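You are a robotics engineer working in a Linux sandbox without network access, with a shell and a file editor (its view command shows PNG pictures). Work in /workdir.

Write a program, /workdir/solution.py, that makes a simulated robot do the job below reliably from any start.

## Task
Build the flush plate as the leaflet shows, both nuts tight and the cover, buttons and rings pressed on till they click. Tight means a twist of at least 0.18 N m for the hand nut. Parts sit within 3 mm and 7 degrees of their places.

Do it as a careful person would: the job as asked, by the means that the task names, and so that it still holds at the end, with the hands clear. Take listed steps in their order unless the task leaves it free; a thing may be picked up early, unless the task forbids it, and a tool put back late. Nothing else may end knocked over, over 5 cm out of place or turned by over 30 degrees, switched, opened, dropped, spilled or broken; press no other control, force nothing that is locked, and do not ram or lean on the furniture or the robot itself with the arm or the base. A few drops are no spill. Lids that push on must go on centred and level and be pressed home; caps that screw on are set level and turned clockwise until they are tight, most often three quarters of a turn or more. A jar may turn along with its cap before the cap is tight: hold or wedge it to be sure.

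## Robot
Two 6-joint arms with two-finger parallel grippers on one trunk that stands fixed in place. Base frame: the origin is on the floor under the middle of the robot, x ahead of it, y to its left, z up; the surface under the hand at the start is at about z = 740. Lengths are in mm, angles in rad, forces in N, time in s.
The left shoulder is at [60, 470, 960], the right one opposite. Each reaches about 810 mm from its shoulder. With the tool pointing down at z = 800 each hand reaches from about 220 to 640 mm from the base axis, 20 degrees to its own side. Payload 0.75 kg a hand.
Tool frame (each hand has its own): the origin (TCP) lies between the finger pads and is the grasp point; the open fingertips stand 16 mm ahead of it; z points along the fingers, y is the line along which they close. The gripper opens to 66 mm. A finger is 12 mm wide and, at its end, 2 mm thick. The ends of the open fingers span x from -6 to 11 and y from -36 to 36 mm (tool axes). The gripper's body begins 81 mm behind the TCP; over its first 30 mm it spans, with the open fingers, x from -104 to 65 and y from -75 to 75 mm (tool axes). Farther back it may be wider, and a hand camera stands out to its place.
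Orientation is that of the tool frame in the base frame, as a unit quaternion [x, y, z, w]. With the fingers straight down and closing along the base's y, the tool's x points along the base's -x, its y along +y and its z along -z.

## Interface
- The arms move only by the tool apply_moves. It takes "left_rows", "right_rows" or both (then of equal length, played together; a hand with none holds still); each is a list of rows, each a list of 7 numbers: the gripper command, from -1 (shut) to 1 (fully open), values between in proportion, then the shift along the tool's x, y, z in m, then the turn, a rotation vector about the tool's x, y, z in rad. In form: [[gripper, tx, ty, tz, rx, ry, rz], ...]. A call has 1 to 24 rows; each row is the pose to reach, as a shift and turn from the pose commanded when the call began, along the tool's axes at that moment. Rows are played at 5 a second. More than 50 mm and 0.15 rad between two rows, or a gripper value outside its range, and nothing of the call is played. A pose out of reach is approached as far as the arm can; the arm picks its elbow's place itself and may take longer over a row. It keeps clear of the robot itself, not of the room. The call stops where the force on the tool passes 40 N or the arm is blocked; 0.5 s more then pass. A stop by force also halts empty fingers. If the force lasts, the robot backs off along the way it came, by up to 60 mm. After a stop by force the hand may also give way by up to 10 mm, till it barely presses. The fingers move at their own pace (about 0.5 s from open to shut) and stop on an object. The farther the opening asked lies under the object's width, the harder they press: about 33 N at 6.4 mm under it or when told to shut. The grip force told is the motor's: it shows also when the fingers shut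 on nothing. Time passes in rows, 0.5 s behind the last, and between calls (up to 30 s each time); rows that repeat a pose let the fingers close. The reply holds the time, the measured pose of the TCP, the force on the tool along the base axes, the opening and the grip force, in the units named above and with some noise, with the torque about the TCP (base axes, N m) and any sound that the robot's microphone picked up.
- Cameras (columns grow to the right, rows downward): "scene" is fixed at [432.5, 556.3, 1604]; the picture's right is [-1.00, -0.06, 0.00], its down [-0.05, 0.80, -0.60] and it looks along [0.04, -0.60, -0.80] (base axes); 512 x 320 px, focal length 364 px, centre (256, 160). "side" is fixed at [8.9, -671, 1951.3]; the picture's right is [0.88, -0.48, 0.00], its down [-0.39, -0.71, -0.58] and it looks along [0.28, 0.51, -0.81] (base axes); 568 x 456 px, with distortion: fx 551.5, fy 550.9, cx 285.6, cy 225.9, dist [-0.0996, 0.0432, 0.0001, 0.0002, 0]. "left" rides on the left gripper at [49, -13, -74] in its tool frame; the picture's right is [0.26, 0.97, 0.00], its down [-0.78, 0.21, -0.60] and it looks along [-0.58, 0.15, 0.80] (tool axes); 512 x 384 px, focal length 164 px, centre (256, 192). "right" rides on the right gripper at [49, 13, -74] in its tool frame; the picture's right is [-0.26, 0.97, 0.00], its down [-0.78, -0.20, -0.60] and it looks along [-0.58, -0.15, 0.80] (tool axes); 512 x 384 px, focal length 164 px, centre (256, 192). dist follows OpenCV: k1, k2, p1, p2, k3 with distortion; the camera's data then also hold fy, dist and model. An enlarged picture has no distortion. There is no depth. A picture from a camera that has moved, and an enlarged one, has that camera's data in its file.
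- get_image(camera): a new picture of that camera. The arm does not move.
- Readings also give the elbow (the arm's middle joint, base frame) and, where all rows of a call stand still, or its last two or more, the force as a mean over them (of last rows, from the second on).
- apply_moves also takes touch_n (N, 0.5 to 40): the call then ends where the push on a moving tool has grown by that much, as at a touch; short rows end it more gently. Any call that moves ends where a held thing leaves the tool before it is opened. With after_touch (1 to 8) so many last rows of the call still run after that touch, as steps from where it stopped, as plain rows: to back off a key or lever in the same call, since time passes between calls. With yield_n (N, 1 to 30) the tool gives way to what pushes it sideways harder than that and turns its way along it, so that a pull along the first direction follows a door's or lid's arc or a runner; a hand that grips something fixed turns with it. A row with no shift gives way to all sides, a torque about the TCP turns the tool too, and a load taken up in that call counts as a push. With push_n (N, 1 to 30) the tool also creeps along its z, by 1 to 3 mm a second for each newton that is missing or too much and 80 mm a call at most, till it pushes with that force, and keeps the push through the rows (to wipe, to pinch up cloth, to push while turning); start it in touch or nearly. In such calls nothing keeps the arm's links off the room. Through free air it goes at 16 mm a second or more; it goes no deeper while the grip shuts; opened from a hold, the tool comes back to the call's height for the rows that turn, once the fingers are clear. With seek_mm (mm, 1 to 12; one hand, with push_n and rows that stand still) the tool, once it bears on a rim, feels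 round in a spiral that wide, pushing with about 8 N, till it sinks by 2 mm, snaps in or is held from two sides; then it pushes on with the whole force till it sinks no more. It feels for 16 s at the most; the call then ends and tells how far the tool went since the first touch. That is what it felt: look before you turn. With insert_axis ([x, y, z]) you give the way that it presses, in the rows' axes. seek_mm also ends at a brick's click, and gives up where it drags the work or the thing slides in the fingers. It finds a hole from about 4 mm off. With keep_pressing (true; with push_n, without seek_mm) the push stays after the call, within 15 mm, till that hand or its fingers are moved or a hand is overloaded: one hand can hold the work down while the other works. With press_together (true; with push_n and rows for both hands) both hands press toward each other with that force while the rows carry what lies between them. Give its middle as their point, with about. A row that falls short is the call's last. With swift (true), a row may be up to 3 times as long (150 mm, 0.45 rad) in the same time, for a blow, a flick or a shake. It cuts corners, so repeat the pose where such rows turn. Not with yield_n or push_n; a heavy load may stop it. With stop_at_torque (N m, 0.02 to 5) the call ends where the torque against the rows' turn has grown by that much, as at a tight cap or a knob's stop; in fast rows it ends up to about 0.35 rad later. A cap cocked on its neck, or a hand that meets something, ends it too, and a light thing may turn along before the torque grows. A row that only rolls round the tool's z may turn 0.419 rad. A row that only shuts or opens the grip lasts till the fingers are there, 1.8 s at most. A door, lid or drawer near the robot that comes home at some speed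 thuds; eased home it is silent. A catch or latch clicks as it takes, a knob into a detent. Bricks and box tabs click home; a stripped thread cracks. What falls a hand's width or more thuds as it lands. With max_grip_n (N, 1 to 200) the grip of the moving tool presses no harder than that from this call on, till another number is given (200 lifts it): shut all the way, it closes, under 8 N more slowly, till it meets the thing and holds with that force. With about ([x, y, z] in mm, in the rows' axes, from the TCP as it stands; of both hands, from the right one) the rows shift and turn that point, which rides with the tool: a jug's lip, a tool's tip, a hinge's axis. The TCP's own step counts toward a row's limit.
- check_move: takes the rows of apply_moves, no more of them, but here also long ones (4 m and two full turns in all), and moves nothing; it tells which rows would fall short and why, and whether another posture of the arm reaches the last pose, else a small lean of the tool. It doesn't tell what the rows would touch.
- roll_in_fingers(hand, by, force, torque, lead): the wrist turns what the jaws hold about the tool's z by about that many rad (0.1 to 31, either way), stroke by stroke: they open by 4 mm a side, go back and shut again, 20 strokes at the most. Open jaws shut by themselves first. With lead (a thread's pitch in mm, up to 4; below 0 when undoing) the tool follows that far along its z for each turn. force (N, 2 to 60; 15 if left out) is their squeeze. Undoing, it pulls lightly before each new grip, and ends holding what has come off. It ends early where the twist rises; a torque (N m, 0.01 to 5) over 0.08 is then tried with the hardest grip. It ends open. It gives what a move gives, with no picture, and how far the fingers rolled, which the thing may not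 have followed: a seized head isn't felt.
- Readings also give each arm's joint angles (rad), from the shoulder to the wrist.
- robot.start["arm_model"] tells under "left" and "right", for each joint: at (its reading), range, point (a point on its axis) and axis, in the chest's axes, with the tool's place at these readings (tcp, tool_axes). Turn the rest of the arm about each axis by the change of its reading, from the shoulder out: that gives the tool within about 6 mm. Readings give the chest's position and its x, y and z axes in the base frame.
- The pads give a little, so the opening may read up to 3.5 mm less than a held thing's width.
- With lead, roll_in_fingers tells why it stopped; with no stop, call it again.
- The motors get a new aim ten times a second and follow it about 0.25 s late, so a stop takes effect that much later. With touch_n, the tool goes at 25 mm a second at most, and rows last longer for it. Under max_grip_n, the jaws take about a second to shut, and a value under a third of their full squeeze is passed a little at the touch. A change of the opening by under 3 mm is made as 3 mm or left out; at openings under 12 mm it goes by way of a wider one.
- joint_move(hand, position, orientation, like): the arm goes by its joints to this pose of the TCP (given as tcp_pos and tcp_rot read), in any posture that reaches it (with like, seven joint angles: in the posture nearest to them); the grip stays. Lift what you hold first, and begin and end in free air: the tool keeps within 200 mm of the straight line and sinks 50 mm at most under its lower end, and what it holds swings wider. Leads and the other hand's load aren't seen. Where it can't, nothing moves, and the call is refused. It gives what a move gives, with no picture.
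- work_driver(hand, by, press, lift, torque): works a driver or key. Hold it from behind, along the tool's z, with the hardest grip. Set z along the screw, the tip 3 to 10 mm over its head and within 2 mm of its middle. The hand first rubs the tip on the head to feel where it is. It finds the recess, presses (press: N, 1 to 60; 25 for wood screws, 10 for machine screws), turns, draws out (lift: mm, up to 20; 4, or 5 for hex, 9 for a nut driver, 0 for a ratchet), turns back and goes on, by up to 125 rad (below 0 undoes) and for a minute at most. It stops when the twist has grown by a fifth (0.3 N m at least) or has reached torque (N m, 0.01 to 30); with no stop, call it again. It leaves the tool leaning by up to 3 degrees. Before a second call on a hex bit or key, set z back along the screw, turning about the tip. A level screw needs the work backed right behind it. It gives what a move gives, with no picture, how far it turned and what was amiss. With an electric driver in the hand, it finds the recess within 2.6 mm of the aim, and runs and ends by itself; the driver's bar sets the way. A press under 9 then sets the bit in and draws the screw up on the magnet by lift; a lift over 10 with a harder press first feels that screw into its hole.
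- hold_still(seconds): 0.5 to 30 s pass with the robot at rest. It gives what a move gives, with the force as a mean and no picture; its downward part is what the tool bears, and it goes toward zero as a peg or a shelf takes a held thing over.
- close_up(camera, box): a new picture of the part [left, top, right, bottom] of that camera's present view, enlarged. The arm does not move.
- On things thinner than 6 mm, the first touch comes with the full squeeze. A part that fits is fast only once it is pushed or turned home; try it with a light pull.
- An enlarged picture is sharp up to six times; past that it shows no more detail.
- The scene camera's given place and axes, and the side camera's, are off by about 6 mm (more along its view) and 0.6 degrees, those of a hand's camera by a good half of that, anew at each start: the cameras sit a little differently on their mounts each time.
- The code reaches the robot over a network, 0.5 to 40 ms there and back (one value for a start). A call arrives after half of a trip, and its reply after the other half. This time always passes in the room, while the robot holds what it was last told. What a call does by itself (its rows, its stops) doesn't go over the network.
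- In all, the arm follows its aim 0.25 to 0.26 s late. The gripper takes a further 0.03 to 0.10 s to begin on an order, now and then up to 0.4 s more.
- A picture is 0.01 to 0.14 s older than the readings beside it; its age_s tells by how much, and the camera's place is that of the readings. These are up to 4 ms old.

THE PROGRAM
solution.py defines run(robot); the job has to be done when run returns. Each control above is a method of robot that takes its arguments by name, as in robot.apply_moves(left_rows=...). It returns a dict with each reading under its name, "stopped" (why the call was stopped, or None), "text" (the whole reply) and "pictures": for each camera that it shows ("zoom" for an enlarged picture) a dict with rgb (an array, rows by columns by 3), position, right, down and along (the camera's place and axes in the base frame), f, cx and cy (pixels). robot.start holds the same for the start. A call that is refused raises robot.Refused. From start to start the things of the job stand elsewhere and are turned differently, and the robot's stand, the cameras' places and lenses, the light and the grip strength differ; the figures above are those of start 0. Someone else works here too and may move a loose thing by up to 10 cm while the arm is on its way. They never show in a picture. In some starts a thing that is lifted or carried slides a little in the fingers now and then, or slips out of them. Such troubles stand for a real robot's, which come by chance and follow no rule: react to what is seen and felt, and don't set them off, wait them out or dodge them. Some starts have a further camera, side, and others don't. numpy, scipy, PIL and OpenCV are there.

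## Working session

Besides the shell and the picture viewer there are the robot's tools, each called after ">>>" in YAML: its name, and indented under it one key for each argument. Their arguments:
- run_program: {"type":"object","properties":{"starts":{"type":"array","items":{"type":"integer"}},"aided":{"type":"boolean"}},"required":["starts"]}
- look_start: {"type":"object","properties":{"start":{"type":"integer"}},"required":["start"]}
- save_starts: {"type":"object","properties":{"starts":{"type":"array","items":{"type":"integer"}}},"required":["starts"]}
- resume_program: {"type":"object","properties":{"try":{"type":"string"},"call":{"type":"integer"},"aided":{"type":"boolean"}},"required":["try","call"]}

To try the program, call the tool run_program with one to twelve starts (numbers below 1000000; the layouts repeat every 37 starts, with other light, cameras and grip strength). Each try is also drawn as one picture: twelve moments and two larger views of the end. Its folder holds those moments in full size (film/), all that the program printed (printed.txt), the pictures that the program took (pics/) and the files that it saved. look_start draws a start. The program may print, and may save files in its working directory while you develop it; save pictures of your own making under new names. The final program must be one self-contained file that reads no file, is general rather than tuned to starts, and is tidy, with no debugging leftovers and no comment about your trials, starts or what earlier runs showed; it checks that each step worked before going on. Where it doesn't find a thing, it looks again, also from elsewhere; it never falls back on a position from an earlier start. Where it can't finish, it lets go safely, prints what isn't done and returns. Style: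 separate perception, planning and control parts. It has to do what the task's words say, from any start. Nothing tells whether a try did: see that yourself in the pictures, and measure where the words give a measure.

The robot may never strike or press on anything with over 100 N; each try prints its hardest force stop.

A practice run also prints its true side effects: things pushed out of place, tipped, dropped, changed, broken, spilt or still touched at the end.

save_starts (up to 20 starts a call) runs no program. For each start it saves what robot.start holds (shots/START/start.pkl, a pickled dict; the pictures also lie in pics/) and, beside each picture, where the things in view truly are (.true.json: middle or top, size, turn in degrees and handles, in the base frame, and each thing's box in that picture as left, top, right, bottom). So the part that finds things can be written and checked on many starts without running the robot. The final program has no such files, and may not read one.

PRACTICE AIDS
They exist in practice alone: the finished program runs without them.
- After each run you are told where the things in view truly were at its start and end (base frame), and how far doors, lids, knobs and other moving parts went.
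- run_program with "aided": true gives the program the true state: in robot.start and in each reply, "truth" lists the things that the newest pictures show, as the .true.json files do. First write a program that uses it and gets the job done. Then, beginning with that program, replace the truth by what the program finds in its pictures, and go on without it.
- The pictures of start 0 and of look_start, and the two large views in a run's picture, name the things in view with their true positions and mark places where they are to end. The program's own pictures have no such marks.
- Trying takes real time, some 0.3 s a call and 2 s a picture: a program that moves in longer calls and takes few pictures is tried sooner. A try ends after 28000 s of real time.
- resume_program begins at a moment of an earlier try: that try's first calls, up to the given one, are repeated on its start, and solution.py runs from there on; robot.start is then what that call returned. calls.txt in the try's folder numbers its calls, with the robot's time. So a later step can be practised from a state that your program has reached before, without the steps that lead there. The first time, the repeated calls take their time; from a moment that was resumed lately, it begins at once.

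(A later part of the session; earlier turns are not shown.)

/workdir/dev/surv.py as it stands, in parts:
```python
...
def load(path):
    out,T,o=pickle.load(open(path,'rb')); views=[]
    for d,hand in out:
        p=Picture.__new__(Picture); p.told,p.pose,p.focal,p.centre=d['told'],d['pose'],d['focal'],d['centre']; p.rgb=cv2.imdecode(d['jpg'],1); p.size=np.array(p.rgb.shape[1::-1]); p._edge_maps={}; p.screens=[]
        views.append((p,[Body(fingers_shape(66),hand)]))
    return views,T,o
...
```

>>> run_program:
  starts: [72,359,1001,2003,3005,4007,5009,6011]

```text
start 72: the program ran to its end; ended at 1275 s after 988 calls; force stops 0; side effects: none; picture: runs/058_start72/film.png
truly, at the start (base frame, mm): cross brace middle [607.0, 155.0, 764.0], turned -90.0 degrees; red push rod middle [378.0, -189.0, 766.0], turned 179.0 degrees; return spring middle [435.0, 34.0, 756.0], turned 169.0 degrees; blue push rod middle [365.0, 198.0, 766.0], turned -171.0 degrees; hand nut middle [367.0, 30.0, 757.0], turned -104.0 degrees; large flush button middle [338.0, -46.0, 761.0], turned -76.0 degrees; hand nut middle [488.0, 153.0, 757.0], turned 29.0 degrees; small flush button middle [330.0, -297.0, 761.0], turned 48.0 degrees; cover plate middle [496.0, -319.0, 767.0], turned -90.0 degrees; large trim ring middle [407.0, 108.0, 754.0], turned 129.0 degrees; small trim ring middle [335.0, -393.0, 754.0], turned -151.0 degrees; flush plate leaflet middle [633.0, -155.0, 897.0], turned -90.0 degrees; back plate middle [472.0, -85.0, 769.0], turned -90.0 degrees; flush plate board middle [502.0, -95.0, 749.0], turned -90.0 degrees; guest soap middle [385.0, -480.0, 751.0], turned -90.0 degrees; lip balm tin middle [468.0, -480.0, 750.0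], turned -90.0 degrees
truly, at the end (base frame, mm): cross brace middle [471.0, -86.0, 762.0], turned -90.0 degrees; blue push rod middle [471.0, -128.0, 774.0], turned 70.0 degrees; hand nut middle [513.0, -86.0, 775.0], turned -147.0 degrees; large flush button middle [471.0, -44.0, 793.0], turned -92.0 degrees; hand nut middle [429.0, -86.0, 775.0], turned -27.0 degrees; small flush button middle [471.0, -128.0, 793.0], turned 64.0 degrees; cover plate middle [471.0, -86.0, 777.0], turned -90.0 degrees; large trim ring middle [471.0, -44.0, 796.0], turned 99.0 degrees; small trim ring middle [471.0, -128.0, 796.0], turned -121.0 degrees; guest soap middle [385.0, -480.0, 751.0], turned -90.0 degrees; lip balm tin middle [468.0, -480.0, 750.0], turned -90.0 degrees; green guest tray left front ear middle [372.0, -608.0, 741.0], turned to -0.0 degrees (shut 90.0, open 0.0); green guest tray left inner wall middle [448.0, -562.0, 741.0], turned to -0.0 degrees (shut 90.0, open 0.0); green guest tray left wall top middle [448.0, -585.0, 741.0], turned to -0.0 degrees (shut 90.0, open 0.0); hand lotion middle [555.0, -480.0, 776.0], turned -90.0 degrees; green guest tray left outer wall middle [448.0, -608.0, 741.0], turned to 0.0 degrees (shut 90.0, open 0.0)
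truly, parts that move: green guest tray left inner wall turns from 90 (shut) to 0 (open) degrees: -0 at the start, -0 to -0 on the way, -0 at the end; green guest tray left front ear turns from 90 (shut) to 0 (open) degrees: -0 at the start, -0 to -0 on the way, -0 at the end; green guest tray left wall top turns from 90 (shut) to 0 (open) degrees: -0 at the start, -0 to -0 on the way, -0 at the end; green guest tray left outer wall turns from 90 (shut) to 0 (open) degrees: 0 at the start, 0 to 0 on the way, 0 at the end
Trying again: the spring on the red rod is not where it was expected.
Trying again: the spring on the blue rod does not go in.
The flush plate is built.

start 359: the program ran to its end; ended at 1101 s after 776 calls; force stops 0; side effects: none; picture: runs/058_start359/film.png
truly, at the start (base frame, mm): cross brace middle [707.0, 305.0, 764.0], turned -90.0 degrees; red push rod middle [462.0, 41.0, 766.0], turned -118.0 degrees; return spring middle [448.0, 105.0, 756.0], turned 100.0 degrees; blue push rod middle [519.0, 234.0, 766.0], turned 66.0 degrees; return spring middle [499.0, 378.0, 756.0], turned 17.0 degrees; hand nut middle [475.0, 253.0, 757.0], turned -144.0 degrees; large flush button middle [424.0, -59.0, 761.0], turned 139.0 degrees; hand nut middle [591.0, 372.0, 757.0], turned 126.0 degrees; small flush button middle [447.0, -170.0, 761.0], turned 134.0 degrees; cover plate middle [596.0, -169.0, 767.0], turned -90.0 degrees; large trim ring middle [600.0, 261.0, 754.0], turned -115.0 degrees; small trim ring middle [443.0, -244.0, 754.0], turned -66.0 degrees; back plate middle [572.0, 65.0, 769.0], turned -90.0 degrees; flush plate board middle [602.0, 55.0, 749.0], turned -90.0 degrees
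truly, at the end (base frame, mm): cross brace middle [572.0, 64.0, 762.0], turned -90.0 degrees; red push rod middle [571.0, 107.0, 774.0], turned -104.0 degrees; return spring middle [571.0, 106.0, 774.0], turned 114.0 degrees; blue push rod middle [571.0, 23.0, 774.0], turned 35.0 degrees; return spring middle [571.0, 22.0, 774.0], turned -75.0 degrees; hand nut middle [529.0, 65.0, 775.0], turned 162.0 degrees; large flush button middle [571.0, 107.0, 793.0], turned 170.0 degrees; hand nut middle [613.0, 65.0, 775.0], turned 84.0 degrees; small flush button middle [571.0, 23.0, 793.0], turned -119.0 degrees; cover plate middle [571.0, 65.0, 777.0], turned -90.0 degrees; large trim ring middle [571.0, 107.0, 796.0], turned -130.0 degrees; small trim ring middle [571.0, 23.0, 796.0], turned -138.0 degrees; guest soap middle [485.0, -330.0, 751.0], turned -90.0 degrees; green guest tray left front ear middle [472.0, -458.0, 741.0], turned to -0.0 degrees (shut 90.0, open 0.0); green guest tray left inner wall middle [548.0, -412.0, 741.0], turned to -0.0 degrees (shut 90.0, open 0.0); green guest tray left wall top middle [548.0, -435.0, 741.0], turned to -0.0 degrees (shut 90.0, open 0.0)
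truly, parts that move: green guest tray left inner wall turns from 90 (shut) to 0 (open) degrees: -0 at the start, -0 to -0 on the way, -0 at the end; green guest tray left front ear turns from 90 (shut) to 0 (open) degrees: -0 at the start, -0 to -0 on the way, -0 at the end; green guest tray left wall top turns from 90 (shut) to 0 (open) degrees: -0 at the start, -0 to -0 on the way, -0 at the end; green guest tray left outer wall turns from 90 (shut) to 0 (open) degrees: 0 at the start, 0 to 0 on the way, 0 at the end
Trying again: the small trim ring has turned in the fingers.
The flush plate is built.

start 1001: the program ran to its end; ended at 1030 s after 775 calls; force stops 0; side effects: none; picture: runs/058_start1001/film.png
truly, at the start (base frame, mm): cross brace middle [557.0, 305.0, 764.0], turned -90.0 degrees; red push rod middle [402.0, 263.0, 766.0], turned 59.0 degrees; return spring middle [451.0, 286.0, 756.0], turned 156.0 degrees; blue push rod middle [290.0, 172.0, 766.0], turned 70.0 degrees; return spring middle [270.0, 229.0, 756.0], turned -177.0 degrees; hand nut middle [314.0, 58.0, 757.0], turned 149.0 degrees; large flush button middle [291.0, -56.0, 761.0], turned 25.0 degrees; hand nut middle [465.0, 336.0, 757.0], turned -150.0 degrees; small flush button middle [322.0, -158.0, 761.0], turned -90.0 degrees; cover plate middle [446.0, -169.0, 767.0], turned -90.0 degrees; large trim ring middle [467.0, 230.0, 754.0], turned -90.0 degrees; small trim ring middle [281.0, -255.0, 754.0], turned -46.0 degrees; back plate middle [422.0, 65.0, 769.0], turned -90.0 degrees; flush plate board middle [452.0, 55.0, 749.0], turned -90.0 degrees; flush plate leaflet middle [584.0, -5.0, 897.0], turned -90.0 degrees; guest soap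 middle [335.0, -330.0, 751.0], turned -90.0 degrees
truly, at the end (base frame, mm): cross brace middle [422.0, 64.0, 762.0], turned -90.0 degrees; red push rod middle [422.0, 106.0, 774.0], turned 44.0 degrees; return spring middle [421.0, 22.0, 774.0], turned 137.0 degrees; hand nut middle [380.0, 64.0, 775.0], turned 126.0 degrees; large flush button middle [422.0, 106.0, 793.0], turned 41.0 degrees; hand nut middle [464.0, 64.0, 775.0], turned 137.0 degrees; small flush button middle [422.0, 22.0, 793.0], turned -75.0 degrees; cover plate middle [422.0, 64.0, 777.0], turned -90.0 degrees; large trim ring middle [422.0, 106.0, 796.0], turned -150.0 degrees; small trim ring middle [422.0, 22.0, 796.0], turned -76.0 degrees; guest soap middle [335.0, -330.0, 751.0], turned -90.0 degrees; green guest tray left front ear middle [322.0, -458.0, 741.0], turned to -0.0 degrees (shut 90.0, open 0.0); green guest tray left inner wall middle [398.0, -412.0, 741.0], turned to -0.0 degrees (shut 90.0, open 0.0); lip balm tin middle [418.0, -330.0, 750.0], turned -90.0 degrees; green guest tray left wall top middle [398.0, -435.0, 741.0], turned to -0.0 degrees (shut 90.0, open 0.0); green guest tray left outer wall middle [398.0, -458.0, 741.0], turned to 0.0 degrees (shut 90.0, open 0.0)
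truly, parts that move: green guest tray left inner wall turns from 90 (shut) to 0 (open) degrees: -0 at the start, -0 to -0 on the way, -0 at the end; green guest tray left front ear turns from 90 (shut) to 0 (open) degrees: -0 at the start, -0 to -0 on the way, -0 at the end; green guest tray left wall top turns from 90 (shut) to 0 (open) degrees: -0 at the start, -0 to -0 on the way, -0 at the end; green guest tray left outer wall turns from 90 (shut) to 0 (open) degrees: 0 at the start, 0 to 0 on the way, 0 at the end
The flush plate is built.

start 2003: the program ran to its end; ended at 1173 s after 884 calls; force stops 0; side effects: none; picture: runs/058_start2003/film.png
truly, at the start (base frame, mm): cross brace middle [607.0, 305.0, 764.0], turned -90.0 degrees; red push rod middle [387.0, 266.0, 766.0], turned 129.0 degrees; return spring middle [479.0, 349.0, 756.0], turned -148.0 degrees; blue push rod middle [319.0, 224.0, 766.0], turned 79.0 degrees; return spring middle [370.0, 152.0, 756.0], turned 63.0 degrees; hand nut middle [357.0, 105.0, 757.0], turned -11.0 degrees; large flush button middle [331.0, -25.0, 761.0], turned 92.0 degrees; hand nut middle [483.0, 295.0, 757.0], turned -178.0 degrees; small flush button middle [327.0, -318.0, 752.0], turned -68.0 degrees; cover plate middle [496.0, -169.0, 767.0], turned -90.0 degrees; large trim ring middle [343.0, 372.0, 754.0], turned -59.0 degrees; small trim ring middle [326.0, -217.0, 754.0], turned -103.0 degrees; back plate middle [472.0, 65.0, 769.0], turned -90.0 degrees; flush plate board middle [502.0, 55.0, 749.0], turned -90.0 degrees; flush plate leaflet middle [634.0, -5.0, 897.0], turned -90.0 degrees; guest soap middle [385.0, -330.0, 751.0], turned -90.0 degrees
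truly, at the end (base frame, mm): cross brace middle [473.0, 66.0, 762.0], turned -90.0 degrees; return spring middle [472.0, 108.0, 774.0], turned 180.0 degrees; return spring middle [472.0, 23.0, 774.0], turned 33.0 degrees; hand nut middle [514.0, 66.0, 775.0], turned -48.0 degrees; large flush button middle [472.0, 108.0, 793.0], turned 107.0 degrees; hand nut middle [430.0, 66.0, 775.0], turned 123.0 degrees; small flush button middle [472.0, 23.0, 793.0], turned -9.0 degrees; cover plate middle [472.0, 66.0, 777.0], turned -90.0 degrees; large trim ring middle [472.0, 108.0, 796.0], turned -89.0 degrees; small trim ring middle [472.0, 24.0, 796.0], turned -132.0 degrees; guest soap middle [385.0, -330.0, 751.0], turned -90.0 degrees; green guest tray left front ear middle [372.0, -458.0, 741.0], turned to -0.0 degrees (shut 90.0, open 0.0); green guest tray left inner wall middle [448.0, -412.0, 741.0], turned to -0.0 degrees (shut 90.0, open 0.0); green guest tray left wall top middle [448.0, -435.0, 741.0], turned to -0.0 degrees (shut 90.0, open 0.0); lip balm tin middle [468.0, -330.0, 750.0], turned -90.0 degrees; green guest tray left outer wall middle [448.0, -458.0, 741.0], turned to 0.0 degrees (shut 90.0, open 0.0)
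truly, parts that move: green guest tray left inner wall turns from 90 (shut) to 0 (open) degrees: -0 at the start, -0 to -0 on the way, -0 at the end; green guest tray left front ear turns from 90 (shut) to 0 (open) degrees: -0 at the start, -0 to -0 on the way, -0 at the end; green guest tray left wall top turns from 90 (shut) to 0 (open) degrees: -0 at the start, -0 to -0 on the way, -0 at the end; green guest tray left outer wall turns from 90 (shut) to 0 (open) degrees: 0 at the start, 0 to 0 on the way, 0 at the end
Trying again: the spring on the red rod does not go in.
The flush plate is built.

start 3005: the program ran to its end; ended at 1074 s after 789 calls; force stops 0; side effects: none; picture: runs/058_start3005/film.png
truly, at the start (base frame, mm): cross brace middle [557.0, 355.0, 764.0], turned -90.0 degrees; red push rod middle [491.0, 230.0, 766.0], turned 32.0 degrees; return spring middle [330.0, 312.0, 756.0], turned -109.0 degrees; blue push rod middle [482.0, 392.0, 766.0], turned 169.0 degrees; return spring middle [287.0, 249.0, 756.0], turned -124.0 degrees; hand nut middle [317.0, 134.0, 757.0], turned -17.0 degrees; large flush button middle [308.0, 2.0, 761.0], turned -78.0 degrees; hand nut middle [275.0, 443.0, 752.0], turned 137.0 degrees; small flush button middle [291.0, -120.0, 761.0], turned -126.0 degrees; cover plate middle [446.0, -119.0, 767.0], turned -90.0 degrees; large trim ring middle [452.0, 324.0, 754.0], turned 155.0 degrees; small trim ring middle [302.0, -206.0, 754.0], turned -142.0 degrees; back plate middle [422.0, 115.0, 769.0], turned -90.0 degrees; flush plate leaflet middle [584.0, 45.0, 897.0], turned -90.0 degrees; flush plate board middle [452.0, 105.0, 749.0], turned -90.0 degrees; guest soap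 middle [335.0, -280.0, 751.0], turned -90.0 degrees
truly, at the end (base frame, mm): cross brace middle [422.0, 114.0, 762.0], turned -90.0 degrees; blue push rod middle [422.0, 71.0, 774.0], turned 141.0 degrees; return spring middle [422.0, 72.0, 774.0], turned -120.0 degrees; hand nut middle [464.0, 114.0, 775.0], turned -93.0 degrees; large flush button middle [422.0, 156.0, 793.0], turned -62.0 degrees; hand nut middle [380.0, 113.0, 775.0], turned -47.0 degrees; small flush button middle [422.0, 71.0, 793.0], turned -96.0 degrees; cover plate middle [422.0, 114.0, 777.0], turned -90.0 degrees; large trim ring middle [422.0, 156.0, 796.0], turned 130.0 degrees; small trim ring middle [422.0, 72.0, 796.0], turned 174.0 degrees; green guest tray left front ear middle [322.0, -408.0, 741.0], turned to -0.0 degrees (shut 90.0, open 0.0); guest soap middle [335.0, -280.0, 751.0], turned -90.0 degrees; green guest tray left wall top middle [398.0, -385.0, 741.0], turned to -0.0 degrees (shut 90.0, open 0.0); green guest tray left inner wall middle [398.0, -362.0, 741.0], turned to -0.0 degrees (shut 90.0, open 0.0); green guest tray left outer wall middle [398.0, -408.0, 741.0], turned to 0.0 degrees (shut 90.0, open 0.0); lip balm tin middle [418.0, -280.0, 750.0], turned -90.0 degrees
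truly, parts that move: green guest tray left inner wall turns from 90 (shut) to 0 (open) degrees: -0 at the start, -0 to -0 on the way, -0 at the end; green guest tray left front ear turns from 90 (shut) to 0 (open) degrees: -0 at the start, -0 to -0 on the way, -0 at the end; green guest tray left wall top turns from 90 (shut) to 0 (open) degrees: -0 at the start, -0 to -0 on the way, -0 at the end; green guest tray left outer wall turns from 90 (shut) to 0 (open) degrees: 0 at the start, 0 to 0 on the way, 0 at the end
The flush plate is built.

start 4007: the program ran to its end; ended at 1055 s after 819 calls; force stops 0; side effects: none; picture: runs/058_start4007/film.png
truly, at the start (base frame, mm): cross brace middle [557.0, 305.0, 764.0], turned -90.0 degrees; red push rod middle [465.0, 279.0, 766.0], turned 2.0 degrees; return spring middle [480.0, 377.0, 756.0], turned -104.0 degrees; blue push rod middle [407.0, 316.0, 766.0], turned -49.0 degrees; return spring middle [330.0, 90.0, 756.0], turned -14.0 degrees; hand nut middle [440.0, 359.0, 757.0], turned 14.0 degrees; large flush button middle [315.0, -7.0, 761.0], turned 167.0 degrees; hand nut middle [343.0, 358.0, 757.0], turned -45.0 degrees; small flush button middle [289.0, -90.0, 761.0], turned -101.0 degrees; cover plate middle [446.0, -169.0, 767.0], turned -90.0 degrees; large trim ring middle [467.0, 230.0, 754.0], turned -90.0 degrees; small trim ring middle [291.0, -226.0, 754.0], turned 83.0 degrees; flush plate leaflet middle [584.0, -5.0, 897.0], turned -90.0 degrees; back plate middle [422.0, 65.0, 769.0], turned -90.0 degrees; flush plate board middle [452.0, 55.0, 749.0], turned -90.0 degrees; guest soap middle [335.0, -330.0, 751.0], turned -90.0 degrees
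truly, at the end (base frame, mm): cross brace middle [423.0, 64.0, 762.0], turned -90.0 degrees; red push rod middle [423.0, 106.0, 774.0], turned -26.0 degrees; return spring middle [423.0, 22.0, 774.0], turned -148.0 degrees; blue push rod middle [423.0, 22.0, 774.0], turned -79.0 degrees; return spring middle [422.0, 106.0, 774.0], turned 0.0 degrees; hand nut middle [465.0, 64.0, 775.0], turned -96.0 degrees; large flush button middle [423.0, 106.0, 793.0], turned 152.0 degrees; hand nut middle [381.0, 64.0, 775.0], turned -141.0 degrees; small flush button middle [423.0, 22.0, 793.0], turned -151.0 degrees; cover plate middle [423.0, 64.0, 777.0], turned -90.0 degrees; large trim ring middle [423.0, 106.0, 796.0], turned -75.0 degrees; small trim ring middle [423.0, 22.0, 796.0], turned 127.0 degrees; guest soap middle [335.0, -330.0, 751.0], turned -90.0 degrees; green guest tray left front ear middle [322.0, -458.0, 741.0], turned to -0.0 degrees (shut 90.0, open 0.0); green guest tray left inner wall middle [398.0, -412.0, 741.0], turned to -0.0 degrees (shut 90.0, open 0.0); lip balm tin middle [418.0, -330.0, 750.0], turned -90.0 degrees
truly, parts that move: green guest tray left inner wall turns from 90 (shut) to 0 (open) degrees: -0 at the start, -0 to -0 on the way, -0 at the end; green guest tray left front ear turns from 90 (shut) to 0 (open) degrees: -0 at the start, -0 to -0 on the way, -0 at the end; green guest tray left wall top turns from 90 (shut) to 0 (open) degrees: -0 at the start, -0 to -0 on the way, -0 at the end
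Trying again: the fingers got no proper hold of the small flush button.
Trying again: the small flush button is not where it was expected.
The flush plate is built.

start 5009: the program ran to its end; ended at 1163 s after 878 calls; force stops 0; side effects: none; picture: runs/058_start5009/film.png
truly, at the start (base frame, mm): cross brace middle [707.0, 255.0, 764.0], turned -90.0 degrees; red push rod middle [579.0, 153.0, 766.0], turned 31.0 degrees; return spring middle [511.0, 324.0, 756.0], turned -113.0 degrees; blue push rod middle [570.0, 332.0, 766.0], turned 108.0 degrees; return spring middle [418.0, 236.0, 756.0], turned -98.0 degrees; hand nut middle [483.0, 217.0, 757.0], turned 4.0 degrees; large flush button middle [455.0, -71.0, 761.0], turned 34.0 degrees; hand nut middle [470.0, 17.0, 757.0], turned 132.0 degrees; small flush button middle [458.0, -181.0, 761.0], turned 75.0 degrees; cover plate middle [596.0, -219.0, 767.0], turned -90.0 degrees; large trim ring middle [598.0, 248.0, 754.0], turned -169.0 degrees; small trim ring middle [443.0, -302.0, 754.0], turned -58.0 degrees; back plate middle [572.0, 15.0, 769.0], turned -90.0 degrees; flush plate board middle [602.0, 5.0, 749.0], turned -90.0 degrees
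truly, at the end (base frame, mm): cross brace middle [571.0, 15.0, 762.0], turned -90.0 degrees; return spring middle [570.0, 58.0, 774.0], turned -157.0 degrees; blue push rod middle [570.0, -27.0, 774.0], turned -11.0 degrees; return spring middle [570.0, -26.0, 774.0], turned 157.0 degrees; hand nut middle [528.0, 16.0, 775.0], turned -30.0 degrees; large flush button middle [570.0, 58.0, 793.0], turned 49.0 degrees; hand nut middle [612.0, 16.0, 775.0], turned 85.0 degrees; small flush button middle [570.0, -27.0, 793.0], turned 76.0 degrees; cover plate middle [570.0, 16.0, 777.0], turned -90.0 degrees; large trim ring middle [570.0, 58.0, 796.0], turned 178.0 degrees; small trim ring middle [570.0, -26.0, 796.0], turned -3.0 degrees; guest soap middle [485.0, -380.0, 751.0], turned -90.0 degrees; green guest tray left front ear middle [472.0, -508.0, 741.0], turned to -0.0 degrees (shut 90.0, open 0.0); green guest tray left inner wall middle [548.0, -462.0, 741.0], turned to -0.0 degrees (shut 90.0, open 0.0); lip balm tin middle [568.0, -380.0, 750.0], turned -90.0 degrees; green guest tray left wall top middle [548.0, -485.0, 741.0], turned to -0.0 degrees (shut 90.0, open 0.0)
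truly, parts that move: green guest tray left inner wall turns from 90 (shut) to 0 (open) degrees: -0 at the start, -0 to -0 on the way, -0 at the end; green guest tray left front ear turns from 90 (shut) to 0 (open) degrees: -0 at the start, -0 to -0 on the way, -0 at the end; green guest tray left wall top turns from 90 (shut) to 0 (open) degrees: -0 at the start, -0 to -0 on the way, -0 at the end
Trying again: the small trim ring is not where it was expected.
The flush plate is built.

start 6011: the program ran to its end; ended at 1073 s after 807 calls; force stops 0; side effects: none; picture: runs/058_start6011/film.png
truly, at the start (base frame, mm): cross brace middle [607.0, 205.0, 764.0], turned -90.0 degrees; red push rod middle [535.0, 77.0, 766.0], turned -92.0 degrees; return spring middle [328.0, -92.0, 756.0], turned 178.0 degrees; blue push rod middle [410.0, 279.0, 766.0], turned -17.0 degrees; return spring middle [466.0, 275.0, 756.0], turned 115.0 degrees; hand nut middle [332.0, 246.0, 757.0], turned 106.0 degrees; large flush button middle [332.0, -145.0, 761.0], turned -95.0 degrees; hand nut middle [484.0, 215.0, 757.0], turned 39.0 degrees; small flush button middle [372.0, -258.0, 761.0], turned -90.0 degrees; cover plate middle [496.0, -269.0, 767.0], turned -90.0 degrees; large trim ring middle [344.0, 10.0, 754.0], turned -61.0 degrees; small trim ring middle [332.0, -327.0, 754.0], turned 167.0 degrees; back plate middle [472.0, -35.0, 769.0], turned -90.0 degrees; flush plate board middle [502.0, -45.0, 749.0], turned -90.0 degrees; flush plate leaflet middle [633.0, -105.0, 897.0], turned -90.0 degrees
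truly, at the end (base frame, mm): cross brace middle [471.0, -34.0, 762.0], turned -90.0 degrees; red push rod middle [471.0, 8.0, 774.0], turned -78.0 degrees; return spring middle [471.0, 8.0, 774.0], turned -168.0 degrees; blue push rod middle [471.0, -76.0, 774.0], turned 22.0 degrees; return spring middle [470.0, -76.0, 774.0], turned 159.0 degrees; hand nut middle [429.0, -34.0, 775.0], turned 35.0 degrees; large flush button middle [471.0, 8.0, 793.0], turned -95.0 degrees; hand nut middle [513.0, -34.0, 775.0], turned 19.0 degrees; small flush button middle [471.0, -76.0, 793.0], turned -75.0 degrees; cover plate middle [471.0, -34.0, 777.0], turned -90.0 degrees; large trim ring middle [471.0, 8.0, 796.0], turned -45.0 degrees; small trim ring middle [471.0, -76.0, 796.0], turned -180.0 degrees; guest soap middle [385.0, -430.0, 751.0], turned -90.0 degrees; lip balm tin middle [468.0, -430.0, 750.0], turned -90.0 degrees; green guest tray left front ear middle [372.0, -558.0, 741.0], turned to -0.0 degrees (shut 90.0, open 0.0); green guest tray left inner wall middle [448.0, -512.0, 741.0], turned to -0.0 degrees (shut 90.0, open 0.0)
truly, parts that move: green guest tray left inner wall turns from 90 (shut) to 0 (open) degrees: -0 at the start, -0 to -0 on the way, -0 at the end; green guest tray left front ear turns from 90 (shut) to 0 (open) degrees: -0 at the start, -0 to -0 on the way, -0 at the end
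The flush plate is built.
```

```bash
cd /workdir/dev; cat > t56.py <<'E'
"""the inspection pictures (before the cover and at the end) of self-contained runs"""
import sys,glob,json,os,cv2,numpy as np
ims=[]
for d in sorted(glob.glob('/workdir/runs/%s_start*'%sys.argv[1])):
    F={int(os.path.basename(f).split('_')[0]):f for f in glob.glob(d+'/pics/*.png') if not os.path.basename(f).startswith('000')}
    N=sorted(F); J=lambda n:json.load(open(F[n][:-4]+'.json'))
    last=[n for n in N if 'zoom' in F[n]][-3:]; P=np.array([J(n)['position'] for n in last])
    Zs=[n for n in N if 'zoom' in F[n] and n<last[0]]
    pos={n:np.array(J(n)['position']) for n in Zs}
    trip=min(((np.abs(np.array([pos[n] for n in Zs[k:k+3]])-P).max(),Zs[k:k+3]) for k in range(len(Zs)-2)),key=lambda t:t[0])
    print(os.path.basename(d),trip)
    im=cv2.resize(cv2.imread(F[trip[1][int(sys.argv[2]) if len(sys.argv)>2 else 1]]),(440,330),interpolation=cv2.INTER_AREA); cv2.putText(im,d.split('start')[1],(5,20),0,.7,(0,0,255),2); ims.append(im)
while len(ims)%4: ims.append(0*ims[0])
cv2.imwrite('/tmp/s.png',np.vstack([np.hstack(ims[k:k+4]) for k in range(0,len(ims),4)]))
E
python t56.py 058 1
```

```text
058_start1001 (np.float64(2.6000000000000227), [539, 542, 545])
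058_start2003 (np.float64(3.1999999999999886), [660, 663, 666])
058_start3005 (np.float64(3.3999999999999773), [543, 546, 549])
058_start359 (np.float64(1.5), [530, 533, 536])
058_start4007 (np.float64(2.6000000000000227), [512, 515, 518])
058_start5009 (np.float64(3.0), [588, 591, 594])
058_start6011 (np.float64(4.2999999999999545), [592, 596, 599])
058_start72 (np.float64(1.0), [758, 761, 764])
```

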